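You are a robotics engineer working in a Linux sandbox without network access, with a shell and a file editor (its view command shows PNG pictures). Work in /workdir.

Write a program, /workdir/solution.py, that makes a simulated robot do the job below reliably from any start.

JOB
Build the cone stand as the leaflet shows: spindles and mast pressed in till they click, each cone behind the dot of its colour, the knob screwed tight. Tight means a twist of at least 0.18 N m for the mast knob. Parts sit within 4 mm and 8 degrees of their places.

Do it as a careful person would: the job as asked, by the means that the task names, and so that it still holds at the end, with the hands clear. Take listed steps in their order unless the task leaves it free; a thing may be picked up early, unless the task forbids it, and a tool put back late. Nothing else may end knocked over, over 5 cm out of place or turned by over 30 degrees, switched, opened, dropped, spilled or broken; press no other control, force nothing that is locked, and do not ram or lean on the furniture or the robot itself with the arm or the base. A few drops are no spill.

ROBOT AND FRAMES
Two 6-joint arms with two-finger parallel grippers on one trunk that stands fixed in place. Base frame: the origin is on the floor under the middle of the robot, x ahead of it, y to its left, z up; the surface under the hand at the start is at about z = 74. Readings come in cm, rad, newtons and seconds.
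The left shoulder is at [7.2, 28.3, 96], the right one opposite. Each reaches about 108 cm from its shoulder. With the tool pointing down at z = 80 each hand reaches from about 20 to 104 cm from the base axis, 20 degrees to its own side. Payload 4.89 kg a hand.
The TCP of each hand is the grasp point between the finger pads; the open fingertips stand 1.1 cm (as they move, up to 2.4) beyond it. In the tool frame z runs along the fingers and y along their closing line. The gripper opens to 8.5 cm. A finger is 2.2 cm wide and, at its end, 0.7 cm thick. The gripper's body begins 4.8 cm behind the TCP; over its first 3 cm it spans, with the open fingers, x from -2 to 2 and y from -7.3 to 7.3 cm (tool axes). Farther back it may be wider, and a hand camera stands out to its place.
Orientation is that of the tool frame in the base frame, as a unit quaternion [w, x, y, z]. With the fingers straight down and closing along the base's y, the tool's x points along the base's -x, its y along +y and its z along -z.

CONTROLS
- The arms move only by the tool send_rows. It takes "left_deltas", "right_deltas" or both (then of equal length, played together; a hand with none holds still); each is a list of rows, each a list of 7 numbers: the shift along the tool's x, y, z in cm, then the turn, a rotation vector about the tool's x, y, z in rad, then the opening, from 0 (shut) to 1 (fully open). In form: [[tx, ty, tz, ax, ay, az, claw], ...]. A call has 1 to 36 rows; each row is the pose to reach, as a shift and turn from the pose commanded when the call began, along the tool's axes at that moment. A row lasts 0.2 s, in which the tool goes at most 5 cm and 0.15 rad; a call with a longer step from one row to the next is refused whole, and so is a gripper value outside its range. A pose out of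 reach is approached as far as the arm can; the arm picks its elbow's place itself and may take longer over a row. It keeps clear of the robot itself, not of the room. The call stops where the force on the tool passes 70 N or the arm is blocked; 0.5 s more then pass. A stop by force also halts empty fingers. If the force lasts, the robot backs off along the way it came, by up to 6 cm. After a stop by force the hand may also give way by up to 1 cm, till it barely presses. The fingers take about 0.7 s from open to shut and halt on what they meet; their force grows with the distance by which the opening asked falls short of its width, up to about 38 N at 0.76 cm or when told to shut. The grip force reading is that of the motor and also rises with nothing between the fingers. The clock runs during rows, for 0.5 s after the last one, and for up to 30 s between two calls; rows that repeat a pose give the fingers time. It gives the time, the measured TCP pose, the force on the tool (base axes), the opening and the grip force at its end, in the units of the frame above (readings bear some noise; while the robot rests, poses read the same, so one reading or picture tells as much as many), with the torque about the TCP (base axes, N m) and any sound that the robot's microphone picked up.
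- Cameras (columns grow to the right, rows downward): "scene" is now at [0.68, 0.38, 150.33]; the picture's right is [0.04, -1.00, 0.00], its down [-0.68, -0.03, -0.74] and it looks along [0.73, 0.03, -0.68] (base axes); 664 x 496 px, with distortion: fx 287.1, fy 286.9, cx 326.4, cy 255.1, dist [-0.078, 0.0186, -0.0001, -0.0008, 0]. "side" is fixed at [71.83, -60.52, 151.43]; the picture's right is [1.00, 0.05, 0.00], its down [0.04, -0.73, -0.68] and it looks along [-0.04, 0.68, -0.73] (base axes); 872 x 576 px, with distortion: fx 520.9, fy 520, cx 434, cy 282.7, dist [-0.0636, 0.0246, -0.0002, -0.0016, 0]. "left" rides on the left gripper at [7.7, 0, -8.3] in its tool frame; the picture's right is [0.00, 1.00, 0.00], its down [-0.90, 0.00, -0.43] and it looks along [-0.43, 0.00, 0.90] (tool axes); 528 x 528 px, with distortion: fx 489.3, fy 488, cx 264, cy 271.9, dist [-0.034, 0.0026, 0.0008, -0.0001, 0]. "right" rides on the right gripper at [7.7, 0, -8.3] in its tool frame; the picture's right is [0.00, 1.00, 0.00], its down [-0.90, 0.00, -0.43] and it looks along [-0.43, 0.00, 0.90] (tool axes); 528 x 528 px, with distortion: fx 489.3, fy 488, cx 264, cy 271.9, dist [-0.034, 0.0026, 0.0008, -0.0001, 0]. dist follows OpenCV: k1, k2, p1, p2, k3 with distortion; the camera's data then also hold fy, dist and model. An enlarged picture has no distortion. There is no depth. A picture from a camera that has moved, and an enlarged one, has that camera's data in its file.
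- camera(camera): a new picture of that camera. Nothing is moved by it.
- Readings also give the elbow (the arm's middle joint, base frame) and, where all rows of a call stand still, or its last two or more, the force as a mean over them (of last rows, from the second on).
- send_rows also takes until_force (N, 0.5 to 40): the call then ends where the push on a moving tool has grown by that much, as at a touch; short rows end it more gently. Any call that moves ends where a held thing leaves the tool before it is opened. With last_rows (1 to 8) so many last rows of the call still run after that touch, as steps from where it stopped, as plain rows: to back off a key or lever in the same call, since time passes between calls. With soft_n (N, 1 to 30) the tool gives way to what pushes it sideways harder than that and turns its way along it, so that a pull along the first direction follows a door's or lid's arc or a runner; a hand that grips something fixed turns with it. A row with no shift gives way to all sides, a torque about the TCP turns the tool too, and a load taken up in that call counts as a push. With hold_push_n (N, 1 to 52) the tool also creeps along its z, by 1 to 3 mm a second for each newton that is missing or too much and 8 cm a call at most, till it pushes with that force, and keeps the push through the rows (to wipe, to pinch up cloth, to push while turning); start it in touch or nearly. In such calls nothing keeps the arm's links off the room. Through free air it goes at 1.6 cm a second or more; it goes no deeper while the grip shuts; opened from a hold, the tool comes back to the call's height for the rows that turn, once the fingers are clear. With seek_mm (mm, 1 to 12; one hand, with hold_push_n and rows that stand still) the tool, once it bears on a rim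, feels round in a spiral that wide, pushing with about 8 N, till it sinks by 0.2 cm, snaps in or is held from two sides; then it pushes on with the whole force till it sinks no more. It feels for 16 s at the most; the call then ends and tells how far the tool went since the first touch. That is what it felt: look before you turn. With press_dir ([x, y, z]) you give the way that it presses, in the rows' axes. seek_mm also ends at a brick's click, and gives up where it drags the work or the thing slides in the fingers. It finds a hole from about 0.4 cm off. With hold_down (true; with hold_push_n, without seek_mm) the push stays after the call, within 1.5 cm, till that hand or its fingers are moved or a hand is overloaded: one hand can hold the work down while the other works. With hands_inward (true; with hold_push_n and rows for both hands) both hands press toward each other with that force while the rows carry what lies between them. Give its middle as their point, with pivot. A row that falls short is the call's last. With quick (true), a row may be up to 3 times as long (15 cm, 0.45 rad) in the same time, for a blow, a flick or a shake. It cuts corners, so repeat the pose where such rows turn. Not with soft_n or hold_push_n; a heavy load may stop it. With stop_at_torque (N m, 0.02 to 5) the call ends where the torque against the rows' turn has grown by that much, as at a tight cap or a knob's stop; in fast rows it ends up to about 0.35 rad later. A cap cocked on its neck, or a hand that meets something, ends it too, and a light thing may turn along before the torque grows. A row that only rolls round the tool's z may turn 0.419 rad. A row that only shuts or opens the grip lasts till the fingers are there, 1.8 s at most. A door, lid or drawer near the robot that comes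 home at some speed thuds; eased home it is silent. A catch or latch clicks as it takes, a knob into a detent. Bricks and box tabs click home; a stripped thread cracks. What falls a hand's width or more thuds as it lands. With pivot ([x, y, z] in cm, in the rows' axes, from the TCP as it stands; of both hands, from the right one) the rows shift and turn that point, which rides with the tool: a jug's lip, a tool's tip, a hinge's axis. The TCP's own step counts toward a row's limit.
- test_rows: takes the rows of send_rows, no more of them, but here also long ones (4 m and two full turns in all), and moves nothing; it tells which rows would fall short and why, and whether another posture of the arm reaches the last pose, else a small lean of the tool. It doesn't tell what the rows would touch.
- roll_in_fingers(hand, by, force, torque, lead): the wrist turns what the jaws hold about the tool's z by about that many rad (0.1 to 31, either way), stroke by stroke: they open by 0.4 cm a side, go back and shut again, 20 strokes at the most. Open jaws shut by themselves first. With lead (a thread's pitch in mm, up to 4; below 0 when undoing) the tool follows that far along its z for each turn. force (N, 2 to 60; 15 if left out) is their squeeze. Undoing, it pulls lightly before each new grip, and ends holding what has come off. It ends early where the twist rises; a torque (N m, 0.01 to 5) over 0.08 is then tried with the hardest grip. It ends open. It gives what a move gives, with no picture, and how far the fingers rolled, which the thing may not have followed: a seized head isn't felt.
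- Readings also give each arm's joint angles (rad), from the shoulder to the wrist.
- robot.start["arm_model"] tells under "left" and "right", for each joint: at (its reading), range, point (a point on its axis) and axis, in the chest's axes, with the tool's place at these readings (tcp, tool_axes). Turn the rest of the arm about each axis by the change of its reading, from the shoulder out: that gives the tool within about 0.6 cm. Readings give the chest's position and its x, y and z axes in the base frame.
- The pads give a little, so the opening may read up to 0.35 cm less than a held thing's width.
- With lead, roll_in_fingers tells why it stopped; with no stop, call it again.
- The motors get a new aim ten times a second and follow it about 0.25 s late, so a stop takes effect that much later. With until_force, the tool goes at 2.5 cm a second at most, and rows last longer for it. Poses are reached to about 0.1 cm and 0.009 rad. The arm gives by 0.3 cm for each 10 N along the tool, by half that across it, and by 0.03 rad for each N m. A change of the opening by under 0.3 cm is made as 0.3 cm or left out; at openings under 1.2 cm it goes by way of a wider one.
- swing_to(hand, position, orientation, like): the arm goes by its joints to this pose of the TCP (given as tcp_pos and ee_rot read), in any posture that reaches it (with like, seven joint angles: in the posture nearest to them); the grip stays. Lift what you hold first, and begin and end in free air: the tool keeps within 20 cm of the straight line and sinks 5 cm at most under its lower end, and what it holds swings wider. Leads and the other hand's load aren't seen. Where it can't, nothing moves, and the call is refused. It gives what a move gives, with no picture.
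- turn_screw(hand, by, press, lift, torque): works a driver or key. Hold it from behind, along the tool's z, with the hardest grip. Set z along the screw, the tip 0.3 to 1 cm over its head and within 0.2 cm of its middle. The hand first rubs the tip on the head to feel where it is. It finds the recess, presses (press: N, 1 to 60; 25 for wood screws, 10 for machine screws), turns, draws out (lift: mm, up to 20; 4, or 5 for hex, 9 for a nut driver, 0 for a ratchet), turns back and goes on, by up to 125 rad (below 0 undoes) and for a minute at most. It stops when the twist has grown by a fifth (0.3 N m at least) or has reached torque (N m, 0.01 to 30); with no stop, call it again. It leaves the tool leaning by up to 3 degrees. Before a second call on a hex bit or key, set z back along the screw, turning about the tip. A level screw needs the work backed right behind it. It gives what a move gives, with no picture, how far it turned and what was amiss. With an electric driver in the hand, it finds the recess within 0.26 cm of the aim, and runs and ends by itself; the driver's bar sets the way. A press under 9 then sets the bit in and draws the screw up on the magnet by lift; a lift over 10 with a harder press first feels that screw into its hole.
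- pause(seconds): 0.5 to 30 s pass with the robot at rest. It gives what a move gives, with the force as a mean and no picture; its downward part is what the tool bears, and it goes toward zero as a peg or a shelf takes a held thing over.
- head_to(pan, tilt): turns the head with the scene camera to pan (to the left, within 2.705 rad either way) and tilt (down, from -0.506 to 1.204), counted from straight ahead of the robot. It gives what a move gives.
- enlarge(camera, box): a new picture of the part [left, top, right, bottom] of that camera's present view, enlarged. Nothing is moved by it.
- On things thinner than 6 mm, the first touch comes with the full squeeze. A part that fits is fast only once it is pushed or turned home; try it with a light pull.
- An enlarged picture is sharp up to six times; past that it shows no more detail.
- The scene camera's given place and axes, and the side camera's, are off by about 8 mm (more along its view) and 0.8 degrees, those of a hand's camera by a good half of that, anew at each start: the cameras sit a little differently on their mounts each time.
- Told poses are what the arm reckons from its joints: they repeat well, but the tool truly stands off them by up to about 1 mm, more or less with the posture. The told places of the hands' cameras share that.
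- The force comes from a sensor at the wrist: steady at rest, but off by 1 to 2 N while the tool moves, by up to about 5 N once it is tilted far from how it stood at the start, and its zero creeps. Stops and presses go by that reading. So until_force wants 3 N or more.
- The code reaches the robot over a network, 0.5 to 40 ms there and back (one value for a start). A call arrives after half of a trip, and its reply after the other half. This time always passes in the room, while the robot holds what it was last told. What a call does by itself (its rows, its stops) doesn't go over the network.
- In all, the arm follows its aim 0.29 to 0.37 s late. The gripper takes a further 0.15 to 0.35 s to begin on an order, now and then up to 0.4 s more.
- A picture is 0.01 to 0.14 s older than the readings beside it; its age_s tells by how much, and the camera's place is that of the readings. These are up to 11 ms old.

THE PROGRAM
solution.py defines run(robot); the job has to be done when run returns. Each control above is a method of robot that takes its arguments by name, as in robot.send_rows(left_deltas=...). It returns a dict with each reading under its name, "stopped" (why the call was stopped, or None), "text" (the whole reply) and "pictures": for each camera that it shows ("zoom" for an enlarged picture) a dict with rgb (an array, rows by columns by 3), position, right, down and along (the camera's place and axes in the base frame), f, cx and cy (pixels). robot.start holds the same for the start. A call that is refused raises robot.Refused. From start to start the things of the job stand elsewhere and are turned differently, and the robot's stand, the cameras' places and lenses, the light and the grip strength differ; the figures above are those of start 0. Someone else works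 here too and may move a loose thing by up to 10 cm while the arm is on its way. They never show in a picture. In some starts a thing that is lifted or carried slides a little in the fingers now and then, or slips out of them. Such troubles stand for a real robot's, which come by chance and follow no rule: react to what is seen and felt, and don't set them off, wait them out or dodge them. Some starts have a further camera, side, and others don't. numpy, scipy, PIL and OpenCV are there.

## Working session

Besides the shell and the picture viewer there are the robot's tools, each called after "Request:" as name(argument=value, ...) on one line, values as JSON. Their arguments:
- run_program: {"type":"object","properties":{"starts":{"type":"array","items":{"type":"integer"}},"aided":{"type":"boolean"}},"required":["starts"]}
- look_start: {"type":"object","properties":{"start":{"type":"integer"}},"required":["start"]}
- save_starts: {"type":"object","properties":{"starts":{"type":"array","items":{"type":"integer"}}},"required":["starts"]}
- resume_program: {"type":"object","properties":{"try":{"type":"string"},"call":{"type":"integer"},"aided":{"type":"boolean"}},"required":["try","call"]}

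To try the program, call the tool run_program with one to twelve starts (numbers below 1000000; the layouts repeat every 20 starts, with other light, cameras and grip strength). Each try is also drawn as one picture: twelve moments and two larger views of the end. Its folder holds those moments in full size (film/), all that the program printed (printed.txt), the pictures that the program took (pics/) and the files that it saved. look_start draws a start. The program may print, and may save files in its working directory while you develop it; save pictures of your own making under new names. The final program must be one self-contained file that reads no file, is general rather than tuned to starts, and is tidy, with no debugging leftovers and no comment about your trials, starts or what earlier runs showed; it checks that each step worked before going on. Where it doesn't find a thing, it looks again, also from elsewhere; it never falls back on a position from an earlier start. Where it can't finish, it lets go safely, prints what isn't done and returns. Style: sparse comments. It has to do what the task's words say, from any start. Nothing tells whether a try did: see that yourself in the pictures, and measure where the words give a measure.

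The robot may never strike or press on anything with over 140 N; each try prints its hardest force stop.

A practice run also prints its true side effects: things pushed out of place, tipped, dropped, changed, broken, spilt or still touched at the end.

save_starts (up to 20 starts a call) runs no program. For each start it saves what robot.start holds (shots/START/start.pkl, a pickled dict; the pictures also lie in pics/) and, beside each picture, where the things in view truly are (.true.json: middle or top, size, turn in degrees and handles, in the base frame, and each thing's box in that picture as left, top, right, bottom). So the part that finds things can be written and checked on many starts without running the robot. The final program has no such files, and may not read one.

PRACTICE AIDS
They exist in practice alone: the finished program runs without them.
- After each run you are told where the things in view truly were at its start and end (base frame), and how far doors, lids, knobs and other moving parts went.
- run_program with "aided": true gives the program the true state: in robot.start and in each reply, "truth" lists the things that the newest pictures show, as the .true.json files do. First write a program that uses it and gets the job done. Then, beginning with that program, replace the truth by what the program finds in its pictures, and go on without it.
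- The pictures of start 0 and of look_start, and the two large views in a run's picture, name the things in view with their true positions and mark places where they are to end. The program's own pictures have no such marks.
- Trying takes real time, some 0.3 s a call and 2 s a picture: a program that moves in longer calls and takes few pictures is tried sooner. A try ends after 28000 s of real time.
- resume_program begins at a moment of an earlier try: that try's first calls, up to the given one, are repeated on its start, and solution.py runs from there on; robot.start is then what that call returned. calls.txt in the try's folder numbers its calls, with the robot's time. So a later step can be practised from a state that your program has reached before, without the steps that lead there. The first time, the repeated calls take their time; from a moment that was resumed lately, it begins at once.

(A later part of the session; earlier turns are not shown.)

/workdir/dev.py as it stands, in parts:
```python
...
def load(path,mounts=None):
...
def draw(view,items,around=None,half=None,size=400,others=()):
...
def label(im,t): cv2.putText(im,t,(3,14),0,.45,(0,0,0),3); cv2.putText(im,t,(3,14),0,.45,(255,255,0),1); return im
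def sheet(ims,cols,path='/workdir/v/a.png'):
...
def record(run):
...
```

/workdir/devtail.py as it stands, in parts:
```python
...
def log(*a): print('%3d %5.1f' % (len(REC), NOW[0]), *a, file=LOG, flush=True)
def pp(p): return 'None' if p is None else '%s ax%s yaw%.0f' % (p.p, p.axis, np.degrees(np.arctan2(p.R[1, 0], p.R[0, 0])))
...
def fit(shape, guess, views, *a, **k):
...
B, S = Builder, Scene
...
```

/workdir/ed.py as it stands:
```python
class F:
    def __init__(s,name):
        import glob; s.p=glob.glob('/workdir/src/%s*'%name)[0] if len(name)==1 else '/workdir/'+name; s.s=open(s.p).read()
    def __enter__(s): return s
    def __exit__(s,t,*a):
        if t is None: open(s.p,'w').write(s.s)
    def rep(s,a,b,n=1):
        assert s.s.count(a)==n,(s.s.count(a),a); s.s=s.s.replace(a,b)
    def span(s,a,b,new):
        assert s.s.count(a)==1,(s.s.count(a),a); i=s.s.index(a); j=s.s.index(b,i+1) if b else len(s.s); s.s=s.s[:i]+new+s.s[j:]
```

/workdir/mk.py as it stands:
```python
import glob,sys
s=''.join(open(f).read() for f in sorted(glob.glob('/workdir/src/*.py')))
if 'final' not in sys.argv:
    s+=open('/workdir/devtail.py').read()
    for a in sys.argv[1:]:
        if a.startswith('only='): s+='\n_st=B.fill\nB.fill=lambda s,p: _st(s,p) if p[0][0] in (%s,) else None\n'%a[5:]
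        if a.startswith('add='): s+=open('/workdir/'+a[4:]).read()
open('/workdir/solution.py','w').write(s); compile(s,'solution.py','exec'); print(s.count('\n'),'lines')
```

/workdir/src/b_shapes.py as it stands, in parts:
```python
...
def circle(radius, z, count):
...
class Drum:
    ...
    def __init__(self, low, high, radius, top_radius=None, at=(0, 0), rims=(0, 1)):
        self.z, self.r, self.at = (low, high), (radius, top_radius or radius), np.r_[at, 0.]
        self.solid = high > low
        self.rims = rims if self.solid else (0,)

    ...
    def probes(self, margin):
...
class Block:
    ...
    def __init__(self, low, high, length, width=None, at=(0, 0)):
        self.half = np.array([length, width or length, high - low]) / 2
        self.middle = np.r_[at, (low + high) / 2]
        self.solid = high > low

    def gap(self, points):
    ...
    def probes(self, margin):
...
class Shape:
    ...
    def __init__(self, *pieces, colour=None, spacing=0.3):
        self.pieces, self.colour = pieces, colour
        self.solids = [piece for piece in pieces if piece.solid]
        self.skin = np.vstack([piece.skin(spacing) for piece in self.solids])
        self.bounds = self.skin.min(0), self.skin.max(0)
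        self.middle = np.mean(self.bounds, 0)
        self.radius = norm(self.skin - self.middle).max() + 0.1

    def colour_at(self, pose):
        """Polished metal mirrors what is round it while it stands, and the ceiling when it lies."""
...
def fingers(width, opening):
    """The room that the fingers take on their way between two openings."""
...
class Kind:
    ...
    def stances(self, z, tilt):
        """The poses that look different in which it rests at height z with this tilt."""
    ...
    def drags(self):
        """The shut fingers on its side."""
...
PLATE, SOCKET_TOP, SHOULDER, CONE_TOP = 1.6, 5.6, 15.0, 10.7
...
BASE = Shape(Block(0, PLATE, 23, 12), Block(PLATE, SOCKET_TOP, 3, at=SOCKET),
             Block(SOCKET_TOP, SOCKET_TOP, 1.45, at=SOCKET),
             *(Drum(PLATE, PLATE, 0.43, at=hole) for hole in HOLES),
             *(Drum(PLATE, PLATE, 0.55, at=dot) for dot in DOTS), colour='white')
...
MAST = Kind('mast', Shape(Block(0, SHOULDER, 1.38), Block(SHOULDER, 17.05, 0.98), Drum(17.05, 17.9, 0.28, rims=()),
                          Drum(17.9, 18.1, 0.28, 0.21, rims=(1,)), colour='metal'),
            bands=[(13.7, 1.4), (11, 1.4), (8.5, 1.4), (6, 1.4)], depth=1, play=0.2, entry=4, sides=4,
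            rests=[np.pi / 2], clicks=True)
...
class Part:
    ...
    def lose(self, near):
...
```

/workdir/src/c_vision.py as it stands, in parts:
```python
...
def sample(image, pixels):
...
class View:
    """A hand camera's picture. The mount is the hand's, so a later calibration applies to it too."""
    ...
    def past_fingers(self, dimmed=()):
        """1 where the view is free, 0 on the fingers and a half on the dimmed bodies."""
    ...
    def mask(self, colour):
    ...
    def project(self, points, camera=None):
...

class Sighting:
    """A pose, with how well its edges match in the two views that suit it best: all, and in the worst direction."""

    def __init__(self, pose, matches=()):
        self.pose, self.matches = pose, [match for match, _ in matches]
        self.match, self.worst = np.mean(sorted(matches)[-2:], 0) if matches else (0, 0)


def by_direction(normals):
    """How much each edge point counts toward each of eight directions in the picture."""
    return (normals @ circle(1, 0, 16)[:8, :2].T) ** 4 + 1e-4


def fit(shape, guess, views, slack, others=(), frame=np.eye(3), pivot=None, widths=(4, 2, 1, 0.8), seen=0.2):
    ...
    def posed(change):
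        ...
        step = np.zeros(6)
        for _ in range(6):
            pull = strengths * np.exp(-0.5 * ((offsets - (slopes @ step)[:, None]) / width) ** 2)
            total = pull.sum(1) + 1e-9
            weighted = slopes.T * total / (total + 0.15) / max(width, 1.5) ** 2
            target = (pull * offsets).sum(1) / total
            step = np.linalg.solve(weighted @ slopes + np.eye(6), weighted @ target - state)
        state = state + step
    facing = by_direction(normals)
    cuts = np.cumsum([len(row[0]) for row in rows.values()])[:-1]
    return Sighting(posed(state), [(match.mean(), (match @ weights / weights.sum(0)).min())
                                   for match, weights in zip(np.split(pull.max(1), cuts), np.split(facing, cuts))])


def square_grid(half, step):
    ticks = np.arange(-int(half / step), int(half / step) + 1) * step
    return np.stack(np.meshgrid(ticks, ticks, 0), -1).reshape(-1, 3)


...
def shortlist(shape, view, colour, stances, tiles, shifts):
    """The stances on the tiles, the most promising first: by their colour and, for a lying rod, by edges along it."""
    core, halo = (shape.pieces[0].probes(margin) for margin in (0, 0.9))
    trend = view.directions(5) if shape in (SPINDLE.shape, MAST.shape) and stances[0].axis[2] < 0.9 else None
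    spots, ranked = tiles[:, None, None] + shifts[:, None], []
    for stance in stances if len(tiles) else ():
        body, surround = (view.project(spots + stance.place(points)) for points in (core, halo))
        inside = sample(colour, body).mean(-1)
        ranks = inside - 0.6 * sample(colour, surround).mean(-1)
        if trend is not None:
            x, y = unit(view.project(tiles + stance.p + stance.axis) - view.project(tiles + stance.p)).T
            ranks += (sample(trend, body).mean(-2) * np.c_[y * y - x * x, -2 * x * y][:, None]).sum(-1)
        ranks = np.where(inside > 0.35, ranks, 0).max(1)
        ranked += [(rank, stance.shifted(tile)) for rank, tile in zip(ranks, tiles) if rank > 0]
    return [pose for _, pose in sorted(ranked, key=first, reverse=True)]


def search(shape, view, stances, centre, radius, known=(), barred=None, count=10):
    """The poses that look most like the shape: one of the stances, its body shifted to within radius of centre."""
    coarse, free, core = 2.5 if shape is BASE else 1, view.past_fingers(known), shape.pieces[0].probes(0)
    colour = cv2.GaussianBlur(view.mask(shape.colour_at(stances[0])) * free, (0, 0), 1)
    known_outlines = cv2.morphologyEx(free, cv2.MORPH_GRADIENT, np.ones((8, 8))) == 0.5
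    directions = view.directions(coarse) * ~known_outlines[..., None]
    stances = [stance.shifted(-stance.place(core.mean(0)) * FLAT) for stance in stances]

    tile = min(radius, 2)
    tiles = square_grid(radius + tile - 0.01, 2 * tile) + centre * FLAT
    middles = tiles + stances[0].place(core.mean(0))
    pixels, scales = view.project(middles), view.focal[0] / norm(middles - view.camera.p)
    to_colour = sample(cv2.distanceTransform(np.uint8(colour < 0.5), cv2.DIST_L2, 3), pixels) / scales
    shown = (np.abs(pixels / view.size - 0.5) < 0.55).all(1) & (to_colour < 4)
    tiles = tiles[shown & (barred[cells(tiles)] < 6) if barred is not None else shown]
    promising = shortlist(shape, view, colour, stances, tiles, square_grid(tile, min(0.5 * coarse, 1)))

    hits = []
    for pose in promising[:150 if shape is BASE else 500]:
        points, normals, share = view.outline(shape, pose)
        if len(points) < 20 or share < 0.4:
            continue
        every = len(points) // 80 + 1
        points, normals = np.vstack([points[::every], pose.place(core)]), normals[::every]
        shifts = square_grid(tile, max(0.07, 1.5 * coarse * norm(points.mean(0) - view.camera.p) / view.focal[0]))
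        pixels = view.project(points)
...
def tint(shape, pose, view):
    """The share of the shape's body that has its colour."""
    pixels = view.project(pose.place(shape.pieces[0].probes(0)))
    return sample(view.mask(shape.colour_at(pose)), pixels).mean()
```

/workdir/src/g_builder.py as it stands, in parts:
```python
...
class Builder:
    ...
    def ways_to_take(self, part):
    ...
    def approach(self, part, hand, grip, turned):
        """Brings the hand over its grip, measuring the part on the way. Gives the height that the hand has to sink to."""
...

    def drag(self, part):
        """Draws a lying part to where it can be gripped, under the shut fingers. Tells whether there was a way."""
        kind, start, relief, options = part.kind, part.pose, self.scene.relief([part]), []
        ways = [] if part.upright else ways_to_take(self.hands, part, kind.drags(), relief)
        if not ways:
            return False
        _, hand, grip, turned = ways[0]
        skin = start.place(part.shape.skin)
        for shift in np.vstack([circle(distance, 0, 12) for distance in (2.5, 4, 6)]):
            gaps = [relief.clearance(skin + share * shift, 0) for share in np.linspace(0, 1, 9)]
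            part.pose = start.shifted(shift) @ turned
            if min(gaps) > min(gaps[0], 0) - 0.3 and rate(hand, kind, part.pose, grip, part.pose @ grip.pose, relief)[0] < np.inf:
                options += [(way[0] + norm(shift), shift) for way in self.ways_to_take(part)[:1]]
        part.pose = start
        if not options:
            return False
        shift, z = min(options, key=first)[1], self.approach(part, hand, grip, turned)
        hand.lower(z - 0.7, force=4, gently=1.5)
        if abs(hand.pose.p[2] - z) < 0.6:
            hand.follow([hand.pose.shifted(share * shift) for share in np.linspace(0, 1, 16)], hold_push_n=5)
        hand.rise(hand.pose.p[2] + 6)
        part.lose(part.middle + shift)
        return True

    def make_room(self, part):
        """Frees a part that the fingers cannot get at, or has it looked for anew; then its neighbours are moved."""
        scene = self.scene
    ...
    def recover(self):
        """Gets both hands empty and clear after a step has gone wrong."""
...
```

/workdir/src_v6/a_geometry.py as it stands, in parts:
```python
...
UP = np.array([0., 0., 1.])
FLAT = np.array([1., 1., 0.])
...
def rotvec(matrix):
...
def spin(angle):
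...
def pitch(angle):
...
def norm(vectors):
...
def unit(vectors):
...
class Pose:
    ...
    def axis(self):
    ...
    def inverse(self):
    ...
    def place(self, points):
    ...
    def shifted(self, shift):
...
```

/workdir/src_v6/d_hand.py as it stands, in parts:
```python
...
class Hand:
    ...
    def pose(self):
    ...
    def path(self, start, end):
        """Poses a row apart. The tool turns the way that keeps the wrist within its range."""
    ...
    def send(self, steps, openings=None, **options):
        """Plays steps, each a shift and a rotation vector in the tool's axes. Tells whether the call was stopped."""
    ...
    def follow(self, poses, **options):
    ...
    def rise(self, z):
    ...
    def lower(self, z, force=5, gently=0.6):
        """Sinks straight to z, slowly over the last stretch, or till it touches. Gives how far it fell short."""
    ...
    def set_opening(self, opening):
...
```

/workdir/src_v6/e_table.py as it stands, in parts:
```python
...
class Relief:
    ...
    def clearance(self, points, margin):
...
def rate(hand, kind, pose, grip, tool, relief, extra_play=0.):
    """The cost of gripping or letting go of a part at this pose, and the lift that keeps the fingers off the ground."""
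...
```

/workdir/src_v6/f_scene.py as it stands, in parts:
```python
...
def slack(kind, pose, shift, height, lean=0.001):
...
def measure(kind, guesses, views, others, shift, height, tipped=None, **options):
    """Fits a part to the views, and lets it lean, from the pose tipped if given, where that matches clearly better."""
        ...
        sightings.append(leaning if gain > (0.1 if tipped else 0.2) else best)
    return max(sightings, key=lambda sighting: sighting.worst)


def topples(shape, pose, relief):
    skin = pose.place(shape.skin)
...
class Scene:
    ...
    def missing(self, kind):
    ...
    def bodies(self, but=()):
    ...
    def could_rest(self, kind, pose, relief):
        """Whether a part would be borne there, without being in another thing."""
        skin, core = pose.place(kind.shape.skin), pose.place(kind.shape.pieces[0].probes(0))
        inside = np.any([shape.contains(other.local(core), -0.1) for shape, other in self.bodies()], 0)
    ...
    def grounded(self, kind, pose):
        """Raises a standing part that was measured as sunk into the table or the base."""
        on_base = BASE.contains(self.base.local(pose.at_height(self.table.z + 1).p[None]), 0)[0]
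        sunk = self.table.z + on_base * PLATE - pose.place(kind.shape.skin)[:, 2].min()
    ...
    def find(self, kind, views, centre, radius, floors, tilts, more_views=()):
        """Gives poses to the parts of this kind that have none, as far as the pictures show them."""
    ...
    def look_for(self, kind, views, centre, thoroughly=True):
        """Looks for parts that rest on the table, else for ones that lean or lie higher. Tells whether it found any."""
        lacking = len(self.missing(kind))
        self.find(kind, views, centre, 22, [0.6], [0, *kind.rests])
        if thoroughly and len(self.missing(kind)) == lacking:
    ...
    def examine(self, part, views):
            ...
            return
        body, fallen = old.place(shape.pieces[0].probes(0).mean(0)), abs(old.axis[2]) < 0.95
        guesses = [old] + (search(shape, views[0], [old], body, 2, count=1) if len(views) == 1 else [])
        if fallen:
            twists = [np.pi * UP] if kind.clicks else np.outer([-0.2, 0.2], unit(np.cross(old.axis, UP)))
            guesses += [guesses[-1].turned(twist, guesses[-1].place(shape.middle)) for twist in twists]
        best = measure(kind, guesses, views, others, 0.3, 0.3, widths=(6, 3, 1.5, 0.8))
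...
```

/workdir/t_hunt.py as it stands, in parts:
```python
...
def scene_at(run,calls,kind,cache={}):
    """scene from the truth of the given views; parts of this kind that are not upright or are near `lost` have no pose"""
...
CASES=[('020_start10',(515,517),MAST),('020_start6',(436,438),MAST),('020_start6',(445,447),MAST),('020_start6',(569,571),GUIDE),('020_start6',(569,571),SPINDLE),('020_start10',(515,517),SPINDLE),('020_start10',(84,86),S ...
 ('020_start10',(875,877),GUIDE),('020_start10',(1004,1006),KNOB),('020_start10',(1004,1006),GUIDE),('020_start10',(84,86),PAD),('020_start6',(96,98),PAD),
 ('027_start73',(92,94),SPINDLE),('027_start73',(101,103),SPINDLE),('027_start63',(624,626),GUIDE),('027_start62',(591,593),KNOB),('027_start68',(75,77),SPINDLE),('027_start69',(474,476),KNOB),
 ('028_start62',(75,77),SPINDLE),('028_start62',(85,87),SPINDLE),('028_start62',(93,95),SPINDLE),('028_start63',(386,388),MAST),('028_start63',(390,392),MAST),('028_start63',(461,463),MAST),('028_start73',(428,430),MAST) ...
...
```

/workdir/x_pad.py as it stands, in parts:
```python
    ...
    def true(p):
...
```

View /workdir/v/a.png

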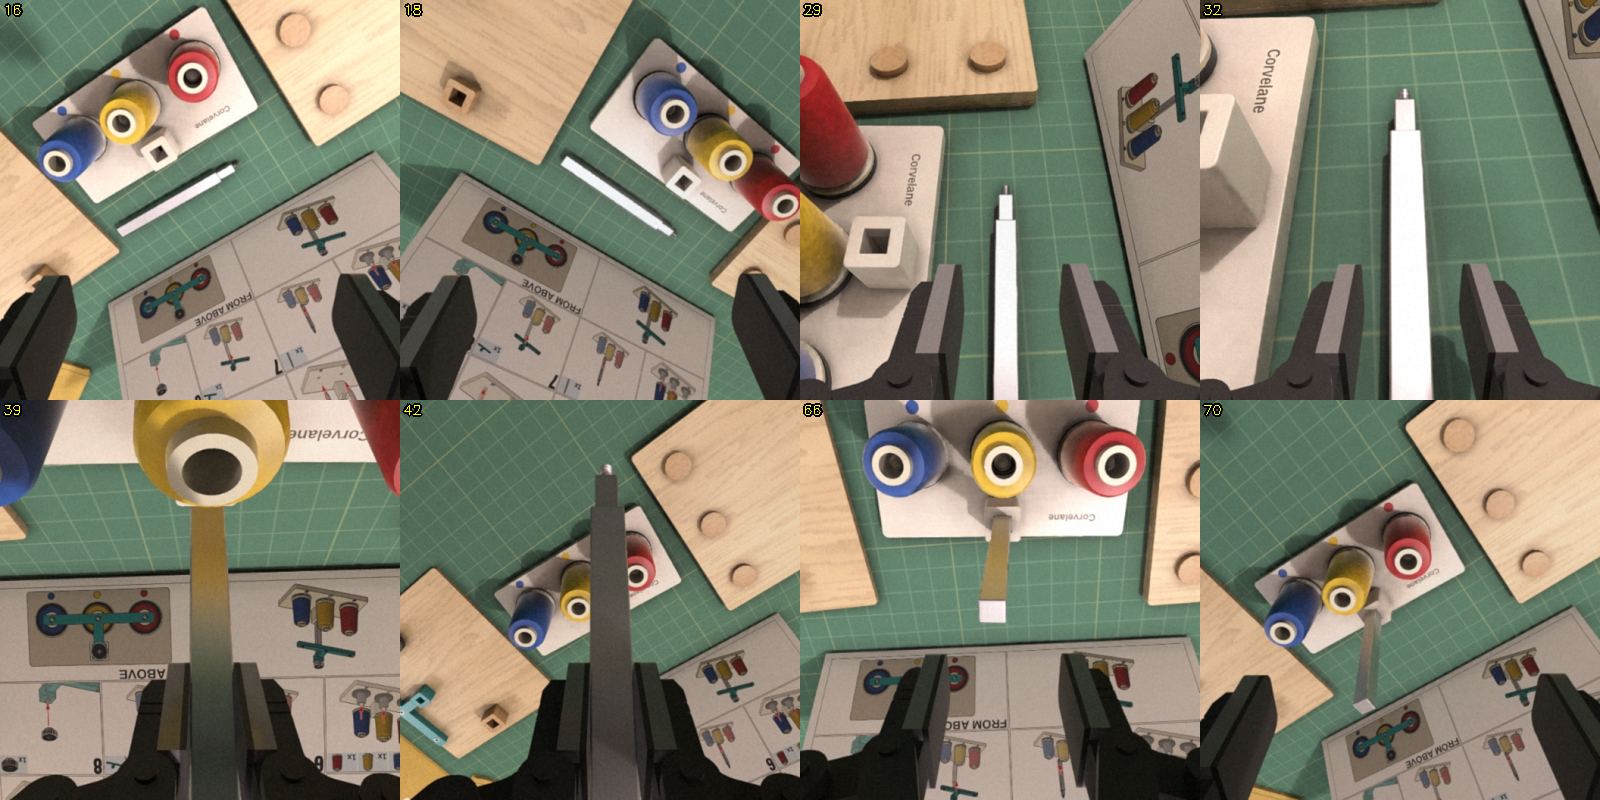

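```bash
cd /workdir && python3 - <<'E'
from ed import F
with F('c') as f:
    f.span("class Sighting:","def by_direction",'''class Sighting:
    """A pose, with how well its edges match in the two views that suit it best: all, and in the worst direction.

    evidence weighs the edges that were found against those that were not, in all views."""

    def __init__(self, pose, matches=(), evidence=0.):
        self.pose, self.matches, self.evidence = pose, [match for match, _ in matches], evidence
        self.match, self.worst = np.mean(sorted(matches)[-2:], 0) if matches else (0, 0)


''')
    f.span("    facing = by_direction(normals)\n","def square_grid",'''    found, cuts = pull.max(1), np.cumsum([len(row[0]) for row in rows.values()])[:-1]
    matches = [(match.mean(), (match @ weights / weights.sum(0)).min())
               for match, weights in zip(np.split(found, cuts), np.split(by_direction(normals), cuts))]
    return Sighting(posed(state), matches, (found - 0.2).sum())


''')
with F('f') as f:
    f.rep("""    return max(sightings, key=lambda sighting: sighting.worst)
""","""    best = max(sightings, key=lambda sighting: sighting.worst)
    if kind.clicks and best.pose.axis[2] < 0.9:
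        guess = best.pose @ Pose(2 * kind.shape.core.mean(0), pitch(np.pi))
        end_for_end = fit(kind.shape, guess, views, slack(kind, guess, 0.3, 0.1, 0.02), others, **options)
        best = max(best, end_for_end, key=lambda sighting: sighting.evidence)
    return best
""")
    f.rep("""        if fallen:
            twists = [np.pi * UP] if kind.clicks else np.outer([-0.2, 0.2], unit(np.cross(old.axis, UP)))
""","""        if fallen and not kind.clicks:
            twists = np.outer([-0.2, 0.2], unit(np.cross(old.axis, UP)))
""")
    f.rep("pose.place(kind.shape.pieces[0].probes(0))","pose.place(kind.shape.core)")
    f.rep("old.place(shape.pieces[0].probes(0).mean(0))","old.place(shape.core.mean(0))")
    f.rep('''        """Raises a standing part that was measured as sunk into the table or the base."""
''','''        """Lays a square rod on a face, and raises a standing part that was measured as sunk into what bears it."""
        if kind is MAST and abs(pose.axis[2]) < 0.9:
            x, y, _ = UP @ pose.R
            return pose @ Pose(R=spin(np.arctan2(y, x)))
''')
with F('b') as f:
    f.rep("""        self.solids = [piece for piece in pieces if piece.solid]
""","""        self.core, self.halo = pieces[0].probes(0), pieces[0].probes(0.9)
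        self.solids = [piece for piece in pieces if piece.solid]
""")
with F('c') as f:
    f.rep("""    core, halo = (shape.pieces[0].probes(margin) for margin in (0, 0.9))
""","")
    f.rep("for points in (core, halo))","for points in (shape.core, shape.halo))")
    f.rep("coarse, free, core = 2.5 if shape is BASE else 1, view.past_fingers(known), shape.pieces[0].probes(0)","coarse, free = 2.5 if shape is BASE else 1, view.past_fingers(known)")
    f.rep("stance.place(core.mean(0))","stance.place(shape.core.mean(0))")
    f.rep("stances[0].place(core.mean(0))","stances[0].place(shape.core.mean(0))")
    f.rep("pose.place(core)]","pose.place(shape.core)]")
    f.rep("""    pixels = view.project(pose.place(shape.pieces[0].probes(0)))
    return sample(view.mask(shape.colour_at(pose)), pixels).mean()""","""    return sample(view.mask(shape.colour_at(pose)), view.project(pose.place(shape.core))).mean()""")
E
grep -n 'probes' src/*.py; cat >> dev.py <<'E'
def moreviews(b,run):
    """views of a resumed run, with the calibrated hands of b"""
    start,rec=record(run); H={h.side:h for h in b.hands}; V={}
    for i,e in enumerate(rec):
        if e[0]=='camera':
            c=e[1]['camera']; p=e[2]['pictures'][c]; v=View(H[c],p); v.raw=p['rgb']; v.truth=e[2].get('truth'); V[i+1]=v
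        else: H['left' if 'left_deltas' in e[1] or e[1].get('hand')=='left' else 'right'].reply=e[2]
        if i>60: break
    return V
E
cat > t_flip.py <<'E'
from dev import *
import t_hunt,dev
sc,_,_=t_hunt.scene_at('028_start73',(424,426),MAST); b=t_hunt.scene_at.__defaults__[0]['028_start73'][0]; V=moreviews(b,'runs/030_start73')
dev.DBG=lambda *a:None
part=sc.missing(MAST)[0]
for calls in (2,4),(16,18),(20,22),(24,26):
    part.pose=None; sc.look_for(MAST,[V[n] for n in calls],np.array([78,2,74.]),False); print(calls,part.pose.p,part.pose.axis,len(b.ways_to_take.__func__(type('x',(),dict(scene=sc,hands=b.hands)),part)))
good=part.pose; bad=good@Pose([0,0,15],pitch(np.pi))
for calls in (29,),(29,32),(16,18):
    for g in good,bad:
        s=fit(MAST.shape,g,[V[n] for n in calls],slack(MAST,g,.3,.3),sc.bodies(but=[part]),widths=(6,3,1.5,.8)); print(calls,s.pose.axis,'%.2f %.2f %.1f'%(s.match,s.worst,s.evidence))
    s=measure(MAST,[bad],[V[n] for n in calls],sc.bodies(but=[part]),.3,.3,widths=(6,3,1.5,.8)); print('  ->',s.pose.p,s.pose.axis)
E
OMP_NUM_THREADS=1 python3 t_flip.py
```

```text
src/b_shapes.py:46:    def probes(self, margin):
src/b_shapes.py:76:    def probes(self, margin):
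src/b_shapes.py:88:        self.core, self.halo = pieces[0].probes(0), pieces[0].probes(0.9)
(2, 4) [77.655 -4.279 74.664] [0.052 0.999 0.   ] 0
(16, 18) [80.385 -4.936 74.708] [ 0.044  0.999 -0.007] 260
(20, 22) [80.433 -5.006 74.551] [0.038 0.999 0.011] 268
(24, 26) [80.407 -4.971 74.662] [ 0.043  0.999 -0.003] 262
(29,) [ 0.052  0.999 -0.003] 0.72 0.38 40.6
(29,) [-0.052 -0.999  0.003] 0.89 0.57 25.5
  -> [80.84  10.041 74.452] [-0.052 -0.999  0.003]
(29, 32) [ 0.052  0.999 -0.002] 0.55 0.23 52.3
(29, 32) [-0.052 -0.999  0.003] 0.72 0.33 37.8
  -> [80.871 10.179 74.4  ] [-0.052 -0.999  0.003]
(16, 18) [ 0.049  0.999 -0.003] 0.45 0.24 60.6
(16, 18) [-0.046 -0.999  0.003] 0.38 0.24 43.0
  -> [80.226 -5.965 74.318] [0.039 0.999 0.022]
```

```bash
cd /workdir && python3 - <<'E'
from ed import F
with F('b') as f:
    f.rep("""        self.solid = high > low
        self.rims""","""        self.middle, self.solid = np.r_[at, (low + high) / 2], high > low
        self.rims""")
    f.rep("""        self.middle = np.r_[at, (low + high) / 2]
        self.solid = high > low
""","""        self.middle, self.solid = np.r_[at, (low + high) / 2], high > low
""")
with F('f') as f:
    f.rep("Pose(2 * kind.shape.core.mean(0), pitch(np.pi))","Pose(2 * kind.shape.pieces[0].middle, pitch(np.pi))")
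E
export OMP_NUM_THREADS=1; python3 t_flip.py | tail -9;  (OUT=a python3 t_hunt.py 0 1 2 4 5 6 7 > /tmp/a.txt 2>&1 &  OUT=b python3 t_hunt.py 13 14 17 20 21 25 26 > /tmp/b.txt 2>&1; wait); cat /tmp/a.txt /tmp/b.txt | cut -c1-170
```

```text
(29,) [-0.052 -0.999  0.013] 0.65 0.35 18.6
(29,) [ 0.054  0.998 -0.013] 0.42 0.11 18.2
  -> [80.928 12.121 74.374] [-0.051 -0.999  0.007]
(29, 32) [-0.053 -0.998  0.013] 0.56 0.24 29.5
(29, 32) [ 0.054  0.998 -0.013] 0.35 0.16 23.2
  -> [80.977 12.134 74.416] [-0.053 -0.999  0.007]
(16, 18) [-0.045 -0.999  0.013] 0.34 0.19 34.1
(16, 18) [ 0.051  0.999 -0.013] 0.33 0.11 31.8
  -> [80.996 12.056 74.428] [-0.046 -0.999  0.013]
0 020_start10 mast tilt [90] [0.25] 14s
       T s0.42 r0.55/0.25 f0.50/0.22 n2 d0.2 ax-0.00  |  F s0.30 r0.44/0.19 f0.42/0.11 n2 d2.1 ax0.00  F s0.30 r0.44/0.19 f0.42/0.11 n2 d2.1 ax0.00
1 020_start6 mast tilt [90] [0.1] 12s
       T s0.37 r0.55/0.30 f0.55/0.27 n2 d0.1 ax0.00  |  F s0.27 r0.45/0.40 f0.37/0.15 n2 d2.1 ax0.00  F s0.27 r0.42/0.41 f0.35/0.26 n2 d7.6 ax0.00
2 020_start6 mast tilt [90] [0.11] 10s
       T s0.37 r0.59/0.26 f0.53/0.27 n2 d0.1 ax-0.00  |  F s0.18 r0.28/0.23 f0.22/0.15 n2 d14.4 ax1.00  F s0.13 r0.21/0.18 f0.14/0.11 n2 d18.6 ax1.00
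4 020_start6 spindle tilt [90] [0.07] 4s
       T s0.53 r0.54/0.31 f0.51/0.33 n2 d0.1 ax-0.00  |  F s0.34 r0.65/0.47 f0.56/0.14 n2 d14.1 ax0.01  F s0.33 r0.64/0.46 f0.56/0.14 n2 d14.1 ax0.01
5 020_start10 spindle tilt [108] [0.53] 4s
       T s0.41 r0.60/0.26 f0.58/0.33 n2 d0.5 ax-0.41  |  F s0.31 r0.58/0.56 f0.53/0.39 n2 d15.9 ax-0.00  F s0.31 r0.58/0.56 f0.53/0.39 n2 d15.9 ax-0.00
6 020_start10 spindle tilt [110] [None] 6s
       T s0.29 r0.41/0.27 f0.35/0.26 n2 d1.2 ax-0.00  |  F s0.22 r0.44/0.26 f0.45/0.27 n1 d27.1 ax-0.00  F s0.20 r0.44/0.26 f0.45/0.27 n1 d27.2 ax-0.00
7 020_start6 spindle tilt [90] [None] 5s
       |  F s0.22 r0.34/0.24 f0.30/0.21 n2 d19.0 ax0.99  F s0.22 r0.38/0.28 f0.25/0.18 n2 d15.3 ax1.00
13 027_start73 spindle tilt [90] [0.21] 5s
       T s0.36 r0.38/0.09 f0.43/0.13 n2 d0.2 ax-0.00  |  F s-0.04 r0.38/0.13 f0.35/0.10 n2 d25.4 ax-0.00  F s-0.04 r0.37/0.14 f0.35/0.11 n2 d25.4 ax-0.00
14 027_start73 spindle tilt [90] [None] 4s
       T s0.25 r0.41/0.16 f0.39/0.14 n1 d1.7 ax0.00  |  F s0.23 r0.39/0.11 f0.40/0.15 n1 d2.0 ax0.00  F s-0.10 r0.36/0.09 f0.36/0.09 n1 d24.9 ax0.00
17 027_start68 spindle tilt [91] [None] 5s
       |  F s0.18 r0.27/0.15 f0.31/0.20 n2 d10.7 ax0.99  F s0.12 r0.29/0.18 f0.15/0.09 n2 d15.3 ax1.00
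20 028_start62 spindle tilt [90] [None] 5s
       |  F s0.15 r0.41/0.20 f0.41/0.20 n1 d28.3 ax-0.00  F s0.12 r0.40/0.19 f0.35/0.14 n1 d28.1 ax-0.00
21 028_start62 spindle tilt [90] [None] 5s
       |  F s0.26 r0.49/0.38 f0.29/0.20 n2 d15.3 ax1.00  F s0.10 r0.38/0.17 f0.24/0.11 n2 d28.9 ax0.00
25 028_start73 mast tilt [90] [0.12] 13s
       T s0.39 r0.53/0.47 f0.54/0.25 n2 d0.1 ax-0.00  |  F s0.27 r0.37/0.24 f0.39/0.24 n2 d3.0 ax0.00  F s0.27 r0.37/0.23 f0.39/0.24 n2 d3.0 ax0.00
26 028_start73 mast tilt [90] [0.09] 8s
       T s0.45 r0.48/0.28 f0.54/0.24 n2 d0.1 ax-0.00  |
```

```bash
cd /workdir && cat > t_z.py <<'E'
from dev import *
import dev,t_hunt
from t_hunt import scene_at,CASES
IM=[]
for k in map(int,sys.argv[1:]):
    run,calls,kind=CASES[k]; sc,views,true=scene_at(run,calls,kind); c=np.array(true[0]['centre']); shape=kind.shape; others=sc.bodies()
    for v in views:
        for floor in .6,1.6:
            got=[]
            for p in search(shape,v,kind.stances(sc.table.z+floor,np.pi/2),c+[3,2,0],22,others,sc.table.barred):
                if norm(p.place(shape.middle)-c)<2.5:
                    r=fit(shape,p,[v],slack(kind,p,.7,1),others,seen=.4); got.append((shape,r.pose))
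                    print(k,floor,'d%.1f'%norm(r.pose.place(shape.middle)-c),r.pose.axis,'m%.2f/%.2f tint%.2f'%(r.match,r.worst,tint(shape,r.pose,v)),'taken%.1f'%min(norm(o.place(b.middle)-p.place(shape.middle)) for b,o in others))
            IM.append(label(draw(v,got[:1],c,7,300),'%d %.1f'%(k,floor)))
sheet(IM,4)
E
OMP_NUM_THREADS=1 python3 t_z.py 19 20 21 7
```

```text
19 0.6 d1.6 [ 0.431 -0.902  0.   ] m0.00/0.00 tint1.00 taken4.1
19 0.6 d1.1 [ 0.255 -0.967  0.   ] m0.00/0.00 tint1.00 taken3.7
19 0.6 d1.3 [ 0.344 -0.939  0.   ] m0.00/0.00 tint1.00 taken3.9
19 1.6 d1.0 [ 0.334 -0.942 -0.   ] m0.23/0.18 tint1.00 taken3.5
20 0.6 d2.0 [-0.209  0.978  0.   ] m0.00/0.00 tint1.00 taken4.4
20 0.6 d2.2 [-0.117  0.993  0.   ] m0.00/0.00 tint1.00 taken4.0
20 0.6 d1.3 [ 0.344 -0.939  0.   ] m0.00/0.00 tint1.00 taken3.9
20 0.6 d1.6 [ 0.431 -0.902  0.   ] m0.00/0.00 tint1.00 taken4.1
20 0.6 d1.2 [ 0.255 -0.967  0.   ] m0.00/0.00 tint1.00 taken3.7
20 0.6 d1.3 [ 0.07  -0.998  0.   ] m0.00/0.00 tint1.00 taken3.5
20 1.6 d0.4 [ 0.193 -0.981 -0.   ] m0.38/0.22 tint1.00 taken2.8
20 1.6 d0.5 [ 0.293 -0.956 -0.   ] m0.27/0.24 tint1.00 taken3.2
21 0.6 d1.2 [ 0.163 -0.987  0.   ] m0.00/0.00 tint1.00 taken3.6
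21 0.6 d1.1 [ 0.255 -0.967  0.   ] m0.00/0.00 tint1.00 taken3.7
21 0.6 d1.2 [ 0.07  -0.998  0.   ] m0.00/0.00 tint1.00 taken3.6
21 0.6 d1.8 [-0.209  0.978  0.   ] m0.00/0.00 tint1.00 taken3.8
21 1.6 d0.3 [ 0.2  -0.98 -0.  ] m0.66/0.34 tint1.00 taken2.8
21 1.6 d0.3 [ 0.201 -0.98  -0.   ] m0.66/0.35 tint1.00 taken2.8
```

View /workdir/v/a.png

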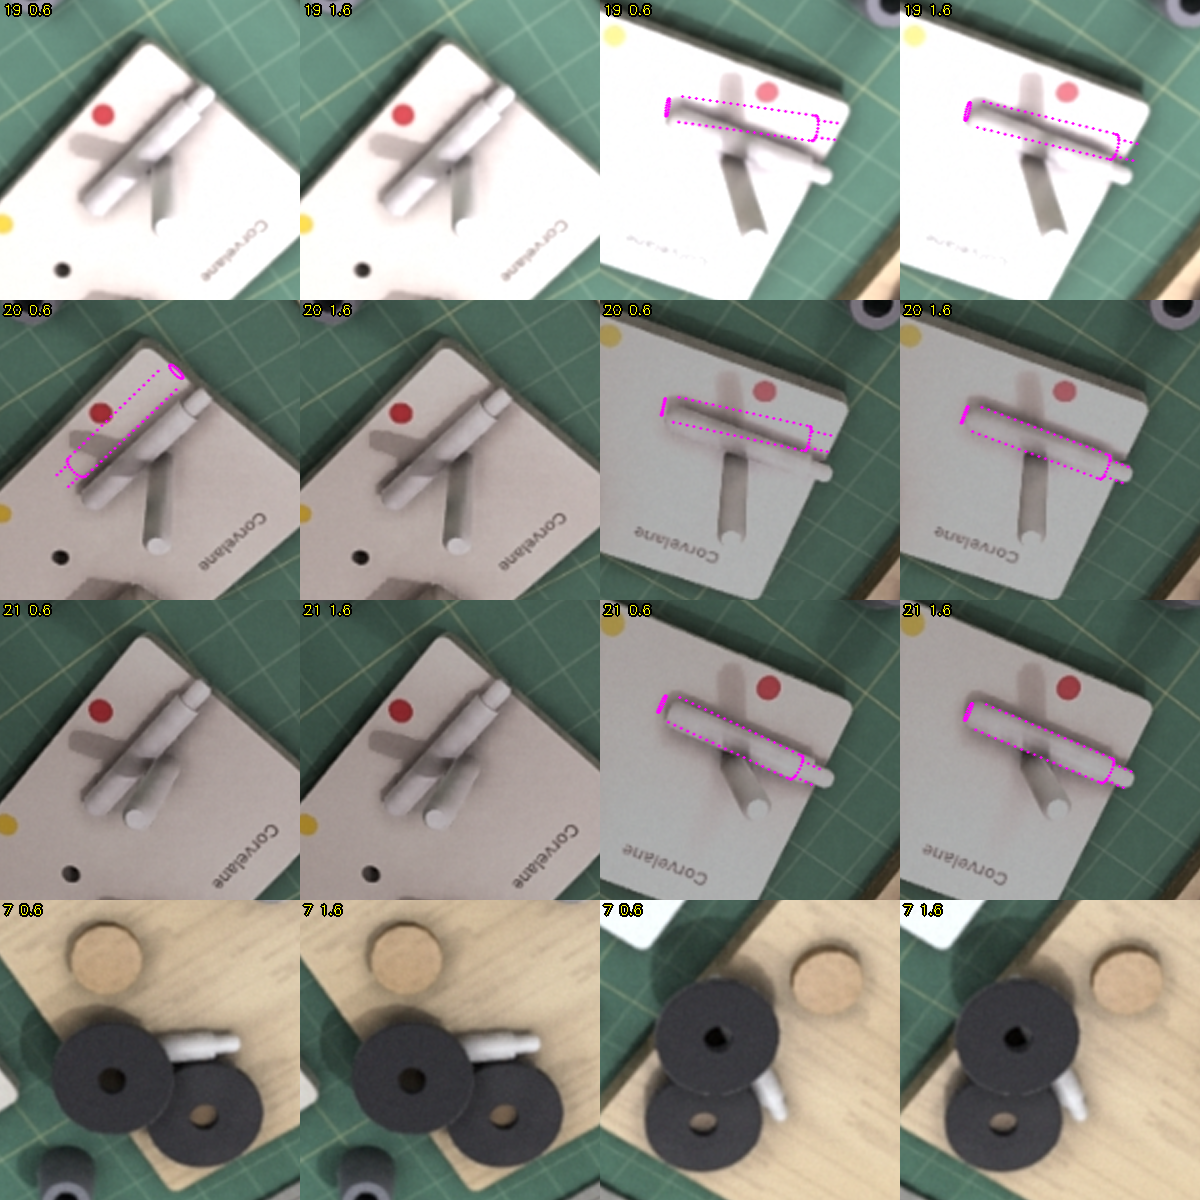

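```bash
cd /workdir && python3 - <<'E'
from ed import F
with F('f') as f:
    f.span("    if kind.clicks and best.pose.axis[2] < 0.9:\n","def topples",'''    if kind.clicks and best.pose.axis[2] < 0.9 and best.match > 0.25:
        end_for_end = best.pose @ Pose(kind.length * UP, pitch(np.pi))
        slides = [pose @ Pose(step * UP) for pose in (best.pose, end_for_end) for step in np.arange(-3, 4) * kind.length / 18]
        best = max(best, *(fit(kind.shape, pose, views, slack(kind, pose, 0.3, 0.2, 0.02), others, **options) for pose in slides),
                   key=lambda sighting: sighting.evidence)
    return best


''')
    f.rep("self.find(kind, views, centre, 22, [0.6], [0, *kind.rests])","self.find(kind, views, centre, 22, [0.6, PLATE], [0, *kind.rests])")
with F('b') as f:
    f.rep("""        self.middle, self.solid = np.r_[at, (low + high) / 2], high > low
        self.rims""","""        self.solid = high > low
        self.rims""")
E
export OMP_NUM_THREADS=1; python3 t_flip.py | head -4;  (OUT=a python3 t_hunt.py 0 1 2 4 5 6 7 > /tmp/a.txt 2>&1 &  OUT=b python3 t_hunt.py 13 14 17 19 20 21 25 26 > /tmp/b.txt 2>&1; wait); cat /tmp/a.txt /tmp/b.txt | cut -c1-170
```

```text
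(2, 4) [77.679 -4.291 74.623] [0.05  0.999 0.004] 0
(16, 18) [80.427 -4.951 74.574] [0.042 0.999 0.002] 262
(20, 22) [80.433 -5.007 74.554] [0.038 0.999 0.011] 268
(24, 26) [80.411 -4.984 74.649] [ 0.043  0.999 -0.001] 262
0 020_start10 mast tilt [90] [0.24] 18s
       T s0.42 r0.55/0.25 f0.51/0.21 n2 d0.2 ax-0.01  |  F s0.29 r0.33/0.29 f0.35/0.13 n2 d4.2 ax-0.03  F s0.22 r0.30/0.28 f0.28/0.26 n1 d22.5 ax1.00
1 020_start6 mast tilt [90] [0.1] 35s
       T s0.37 r0.55/0.30 f0.55/0.27 n2 d0.1 ax0.00  |  F s0.32 r0.46/0.39 f0.42/0.22 n2 d3.2 ax-0.16  F s0.32 r0.46/0.39 f0.42/0.22 n2 d3.2 ax-0.16
2 020_start6 mast tilt [90] [0.13] 24s
       T s0.37 r0.59/0.26 f0.53/0.28 n2 d0.1 ax-0.00  |  F s0.22 r0.27/0.13 f0.34/0.23 n2 d13.4 ax-0.01  F s0.18 r0.28/0.23 f0.22/0.16 n2 d14.4 ax1.00
4 020_start6 spindle tilt [90] [0.11] 6s
       T s0.54 r0.54/0.31 f0.52/0.36 n2 d0.1 ax-0.01  |  F s0.34 r0.65/0.47 f0.56/0.14 n2 d14.1 ax0.00  F s0.33 r0.64/0.46 f0.56/0.15 n2 d14.1 ax0.00
5 020_start10 spindle tilt [108] [0.5] 6s
       T s0.41 r0.60/0.26 f0.58/0.34 n2 d0.5 ax-0.40  |  F s0.32 r0.58/0.56 f0.53/0.40 n2 d15.9 ax-0.01  F s0.32 r0.58/0.56 f0.53/0.40 n2 d15.9 ax-0.00
6 020_start10 spindle tilt [110] [None] 17s
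       T s0.29 r0.41/0.27 f0.35/0.25 n2 d1.3 ax-0.00  |  F s0.22 r0.44/0.26 f0.45/0.27 n1 d27.1 ax-0.00  F s0.20 r0.44/0.26 f0.45/0.27 n1 d27.2 ax-0.00
7 020_start6 spindle tilt [90] [None] 15s
       |  F s0.23 r0.38/0.27 f0.27/0.21 n2 d15.4 ax1.00  F s0.22 r0.34/0.24 f0.30/0.21 n2 d19.0 ax0.99
13 027_start73 spindle tilt [90] [0.52] 14s
       T s0.38 r0.41/0.18 f0.44/0.12 n2 d0.5 ax-0.00  |  F s0.01 r0.40/0.14 f0.37/0.05 n2 d23.7 ax-0.00  F s0.00 r0.39/0.14 f0.37/0.05 n2 d23.7 ax-0.00
14 027_start73 spindle tilt [90] [None] 8s
       T s0.32 r0.41/0.20 f0.42/0.17 n1 d0.1 ax-0.00  |  F s0.28 r0.39/0.11 f0.35/0.08 n2 d2.0 ax0.00  F s-0.03 r0.34/0.20 f0.35/0.00 n2 d20.3 ax0.00
17 027_start68 spindle tilt [91] [None] 15s
       |  F s0.18 r0.27/0.15 f0.31/0.20 n2 d10.7 ax0.99  F s0.16 r0.28/0.16 f0.27/0.16 n2 d10.6 ax1.00
19 028_start62 spindle tilt [90] [None] 14s
       T s-0.02 r0.23/0.18 f0.00/0.00 n0 d1.0 ax-0.00  |  F s0.14 r0.31/0.19 f0.18/0.11 n2 d6.9 ax1.00  F s0.14 r0.33/0.21 f0.17/0.11 n2 d11.4 ax1.00
20 028_start62 spindle tilt [90] [None] 11s
       T s0.27 r0.38/0.22 f0.44/0.20 n2 d0.3 ax-0.01  |  F s0.12 r0.40/0.19 f0.43/0.16 n1 d29.5 ax0.00  F s0.12 r0.24/0.22 f0.18/0.07 n2 d22.3 ax-0.00
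21 028_start62 spindle tilt [90] [0.15] 15s
       T s0.40 r0.66/0.35 f0.56/0.25 n2 d0.2 ax-0.00  |  F s0.27 r0.50/0.38 f0.29/0.21 n2 d15.3 ax1.00  F s0.26 r0.49/0.38 f0.29/0.20 n2 d15.3 ax1.00
25 028_start73 mast tilt [90] [0.12] 33s
       T s0.39 r0.53/0.47 f0.54/0.25 n2 d0.1 ax-0.00  |  F s0.31 r0.37/0.24 f0.49/0.35 n2 d3.0 ax-0.02  F s0.30 r0.37/0.23 f0.49/0.35 n2 d3.0 ax-0.02
26 028_start73 mast tilt [90] [0.16] 9s
       T s0.46 r0.43/0.36 f0.54/0.24 n2 d0.2 ax-0.00  |
```

```bash
cd /workdir && python3 - <<'E'
from ed import F
with F('f') as f:
    f.span("    if kind.clicks and best.pose.axis[2] < 0.9 and","def topples",'''    lying_rod = kind.clicks and best.pose.axis[2] < 0.9
    return find_ends(kind, best, views, others, **options) if lying_rod and best.match > 0.25 else best


def find_ends(kind, sighting, views, others, **options):
    """Tries a lying rod slid along its length and turned end for end, since its sides alone do not tell."""
    both_ways = sighting.pose, sighting.pose @ Pose(kind.length * UP, pitch(np.pi))
    guesses = [pose @ Pose(step * UP) for pose in both_ways for step in np.linspace(-1, 1, 7) * kind.length / 6]
    best = max((fit(kind.shape, guess, views, slack(kind, guess, 0.3, 0.2, 0.02), others, **options) for guess in guesses),
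               key=lambda other: other.evidence)
    return best if best.evidence > sighting.evidence + 3 else sighting


''')
with F('g') as f:
    f.span("    def drag(","    def make_room(",'''    def drag(self, part):
        """Draws a lying part to where it can be gripped, under the shut fingers. Tells whether there was a way."""
        kind, start, relief, options = part.kind, part.pose, self.scene.relief([part]), []
        ways = [] if part.upright else ways_to_take(self.hands, part, kind.drags(), relief)
        if not ways:
            return False
        (_, hand, grip, turned), skin = ways[0], start.place(part.shape.skin)
        for shift in np.vstack([circle(distance, 0, 12) for distance in (2.5, 4, 6)]):
            gaps = [relief.clearance(skin + step, 0) for step in np.linspace(0, shift, 9)]
            part.pose = start.shifted(shift) @ turned
            cost = rate(hand, kind, part.pose, grip, part.pose @ grip.pose, relief)[0]
            if min(gaps) > min(gaps[0], 0) - 0.3 and cost < np.inf:
                options += [(way[0] + norm(shift), shift) for way in self.ways_to_take(part)[:1]]
        part.pose = start
        if not options:
            return False
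        shift, z = min(options, key=first)[1], self.approach(part, hand, grip, turned)
        if 0.1 < hand.lower(z - 0.7, force=4, gently=1.5) < 1.3:
            hand.follow([hand.pose.shifted(step) for step in np.linspace(0, shift, 16)], hold_push_n=5)
        hand.rise(hand.pose.p[2] + 6)
        part.lose(part.middle + shift)
        return True

''')
E
cat > x_rep.py <<'E'

# ---- repeated forced drops (development only)
class Redo(Exception): pass
RNG, STATE = [None], dict(in_bring=False, at=None)
_go, _bring = Hand.go, B.bring_in
def bring_in(s, hand, seats):
    name = 'cone' if hand.load.kind.name.endswith(' cone') else hand.load.kind.name
    if RNG[0] is None: RNG[0] = np.random.default_rng(int(1000 * hand.mat_tone[2]) + SEED)
    due = COUNTS.get(name, 0) > 0 and (name not in ('spindle', 'felt pad', 'cone holder', 'cone') or RNG[0].random() < .6)
    STATE.update(in_bring=due, name=name, early=RNG[0].random() < .2)
    try: return _bring(s, hand, seats)
    finally: STATE['in_bring'] = False
B.bring_in = bring_in
def go(h, goal):
    if h.load and STATE['in_bring'] and (STATE['early'] or norm((goal.p - h.pose.p) * FLAT) > 3):
        STATE['in_bring'] = False; COUNTS[STATE['name']] -= 1
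        poses = h.path(h.pose, goal)[:30]; k = int(RNG[0].uniform(.3 if STATE['early'] else 0, 1) * len(poses)) + 1
        o = h.opening; back = h.pose.inverse(); steps = [back @ q for q in poses[:k + 1] + poses[:k + 1][-1:] * 2]
        rows = [[*s.p, *rotvec(s.R), (o if i < k - 3 else min(h.width + 1.5, 8.5)) / 8.5] for i, s in enumerate(steps)]
        h.reply = h.robot.send_rows(**{h.side + '_deltas': [list(map(float, r)) for r in rows]})
        h.opening = min(h.grip.width + 1.5, 8.5); h.send(np.zeros((2, 6))); h.set_opening(o)
        log('DROP', STATE['name'], pp(h.pose @ h.hold)); raise Redo()
    return _go(h, goal)
Hand.go = go
_fill = B.fill
def fill(s, places):
    if places[0][0].name in SKIP: return
    while True:
        try: return _fill(s, places)
        except Redo: s.recover()
        except GiveUp as e: log('==== GAVE UP', e); raise
B.fill = fill
E
cat > x_cfg.py <<'E'

CAP = 2200
SEED = 2
COUNTS = {'spindle': 2, 'mast': 3}
SKIP = ['thread guide', 'knob']
E
cat x_cfg.py x_rep.py > x_all.py; python3 mk.py add=x_all.py; awk 'length>122{print FILENAME": "FNR": "length}' src/*.py; OMP_NUM_THREADS=1 python3 t_flip.py
```

```text
1919 lines
src/f_scene.py: 38: 123
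src/f_scene.py: 172: 123
(2, 4) [77.655 -4.279 74.664] [0.052 0.999 0.   ] 0
(16, 18) [80.427 -4.951 74.574] [0.042 0.999 0.002] 262
(20, 22) [80.433 -5.006 74.551] [0.038 0.999 0.011] 268
(24, 26) [80.411 -4.984 74.649] [ 0.043  0.999 -0.001] 262
(29,) [ 0.052  0.999 -0.001] 0.72 0.38 40.7
(29,) [-0.052 -0.999  0.001] 0.90 0.69 25.8
  -> [80.066 -4.859 74.404] [0.052 0.999 0.003]
(29, 32) [ 0.052  0.999 -0.001] 0.56 0.26 52.9
(29, 32) [-0.052 -0.999  0.001] 0.72 0.33 37.7
  -> [80.105 -4.813 74.186] [0.051 0.998 0.02 ]
(16, 18) [ 0.048  0.999 -0.001] 0.45 0.24 60.7
(16, 18) [-0.045 -0.999  0.001] 0.38 0.25 43.6
  -> [80.18  -4.954 74.565] [ 0.05   0.999 -0.006]
```

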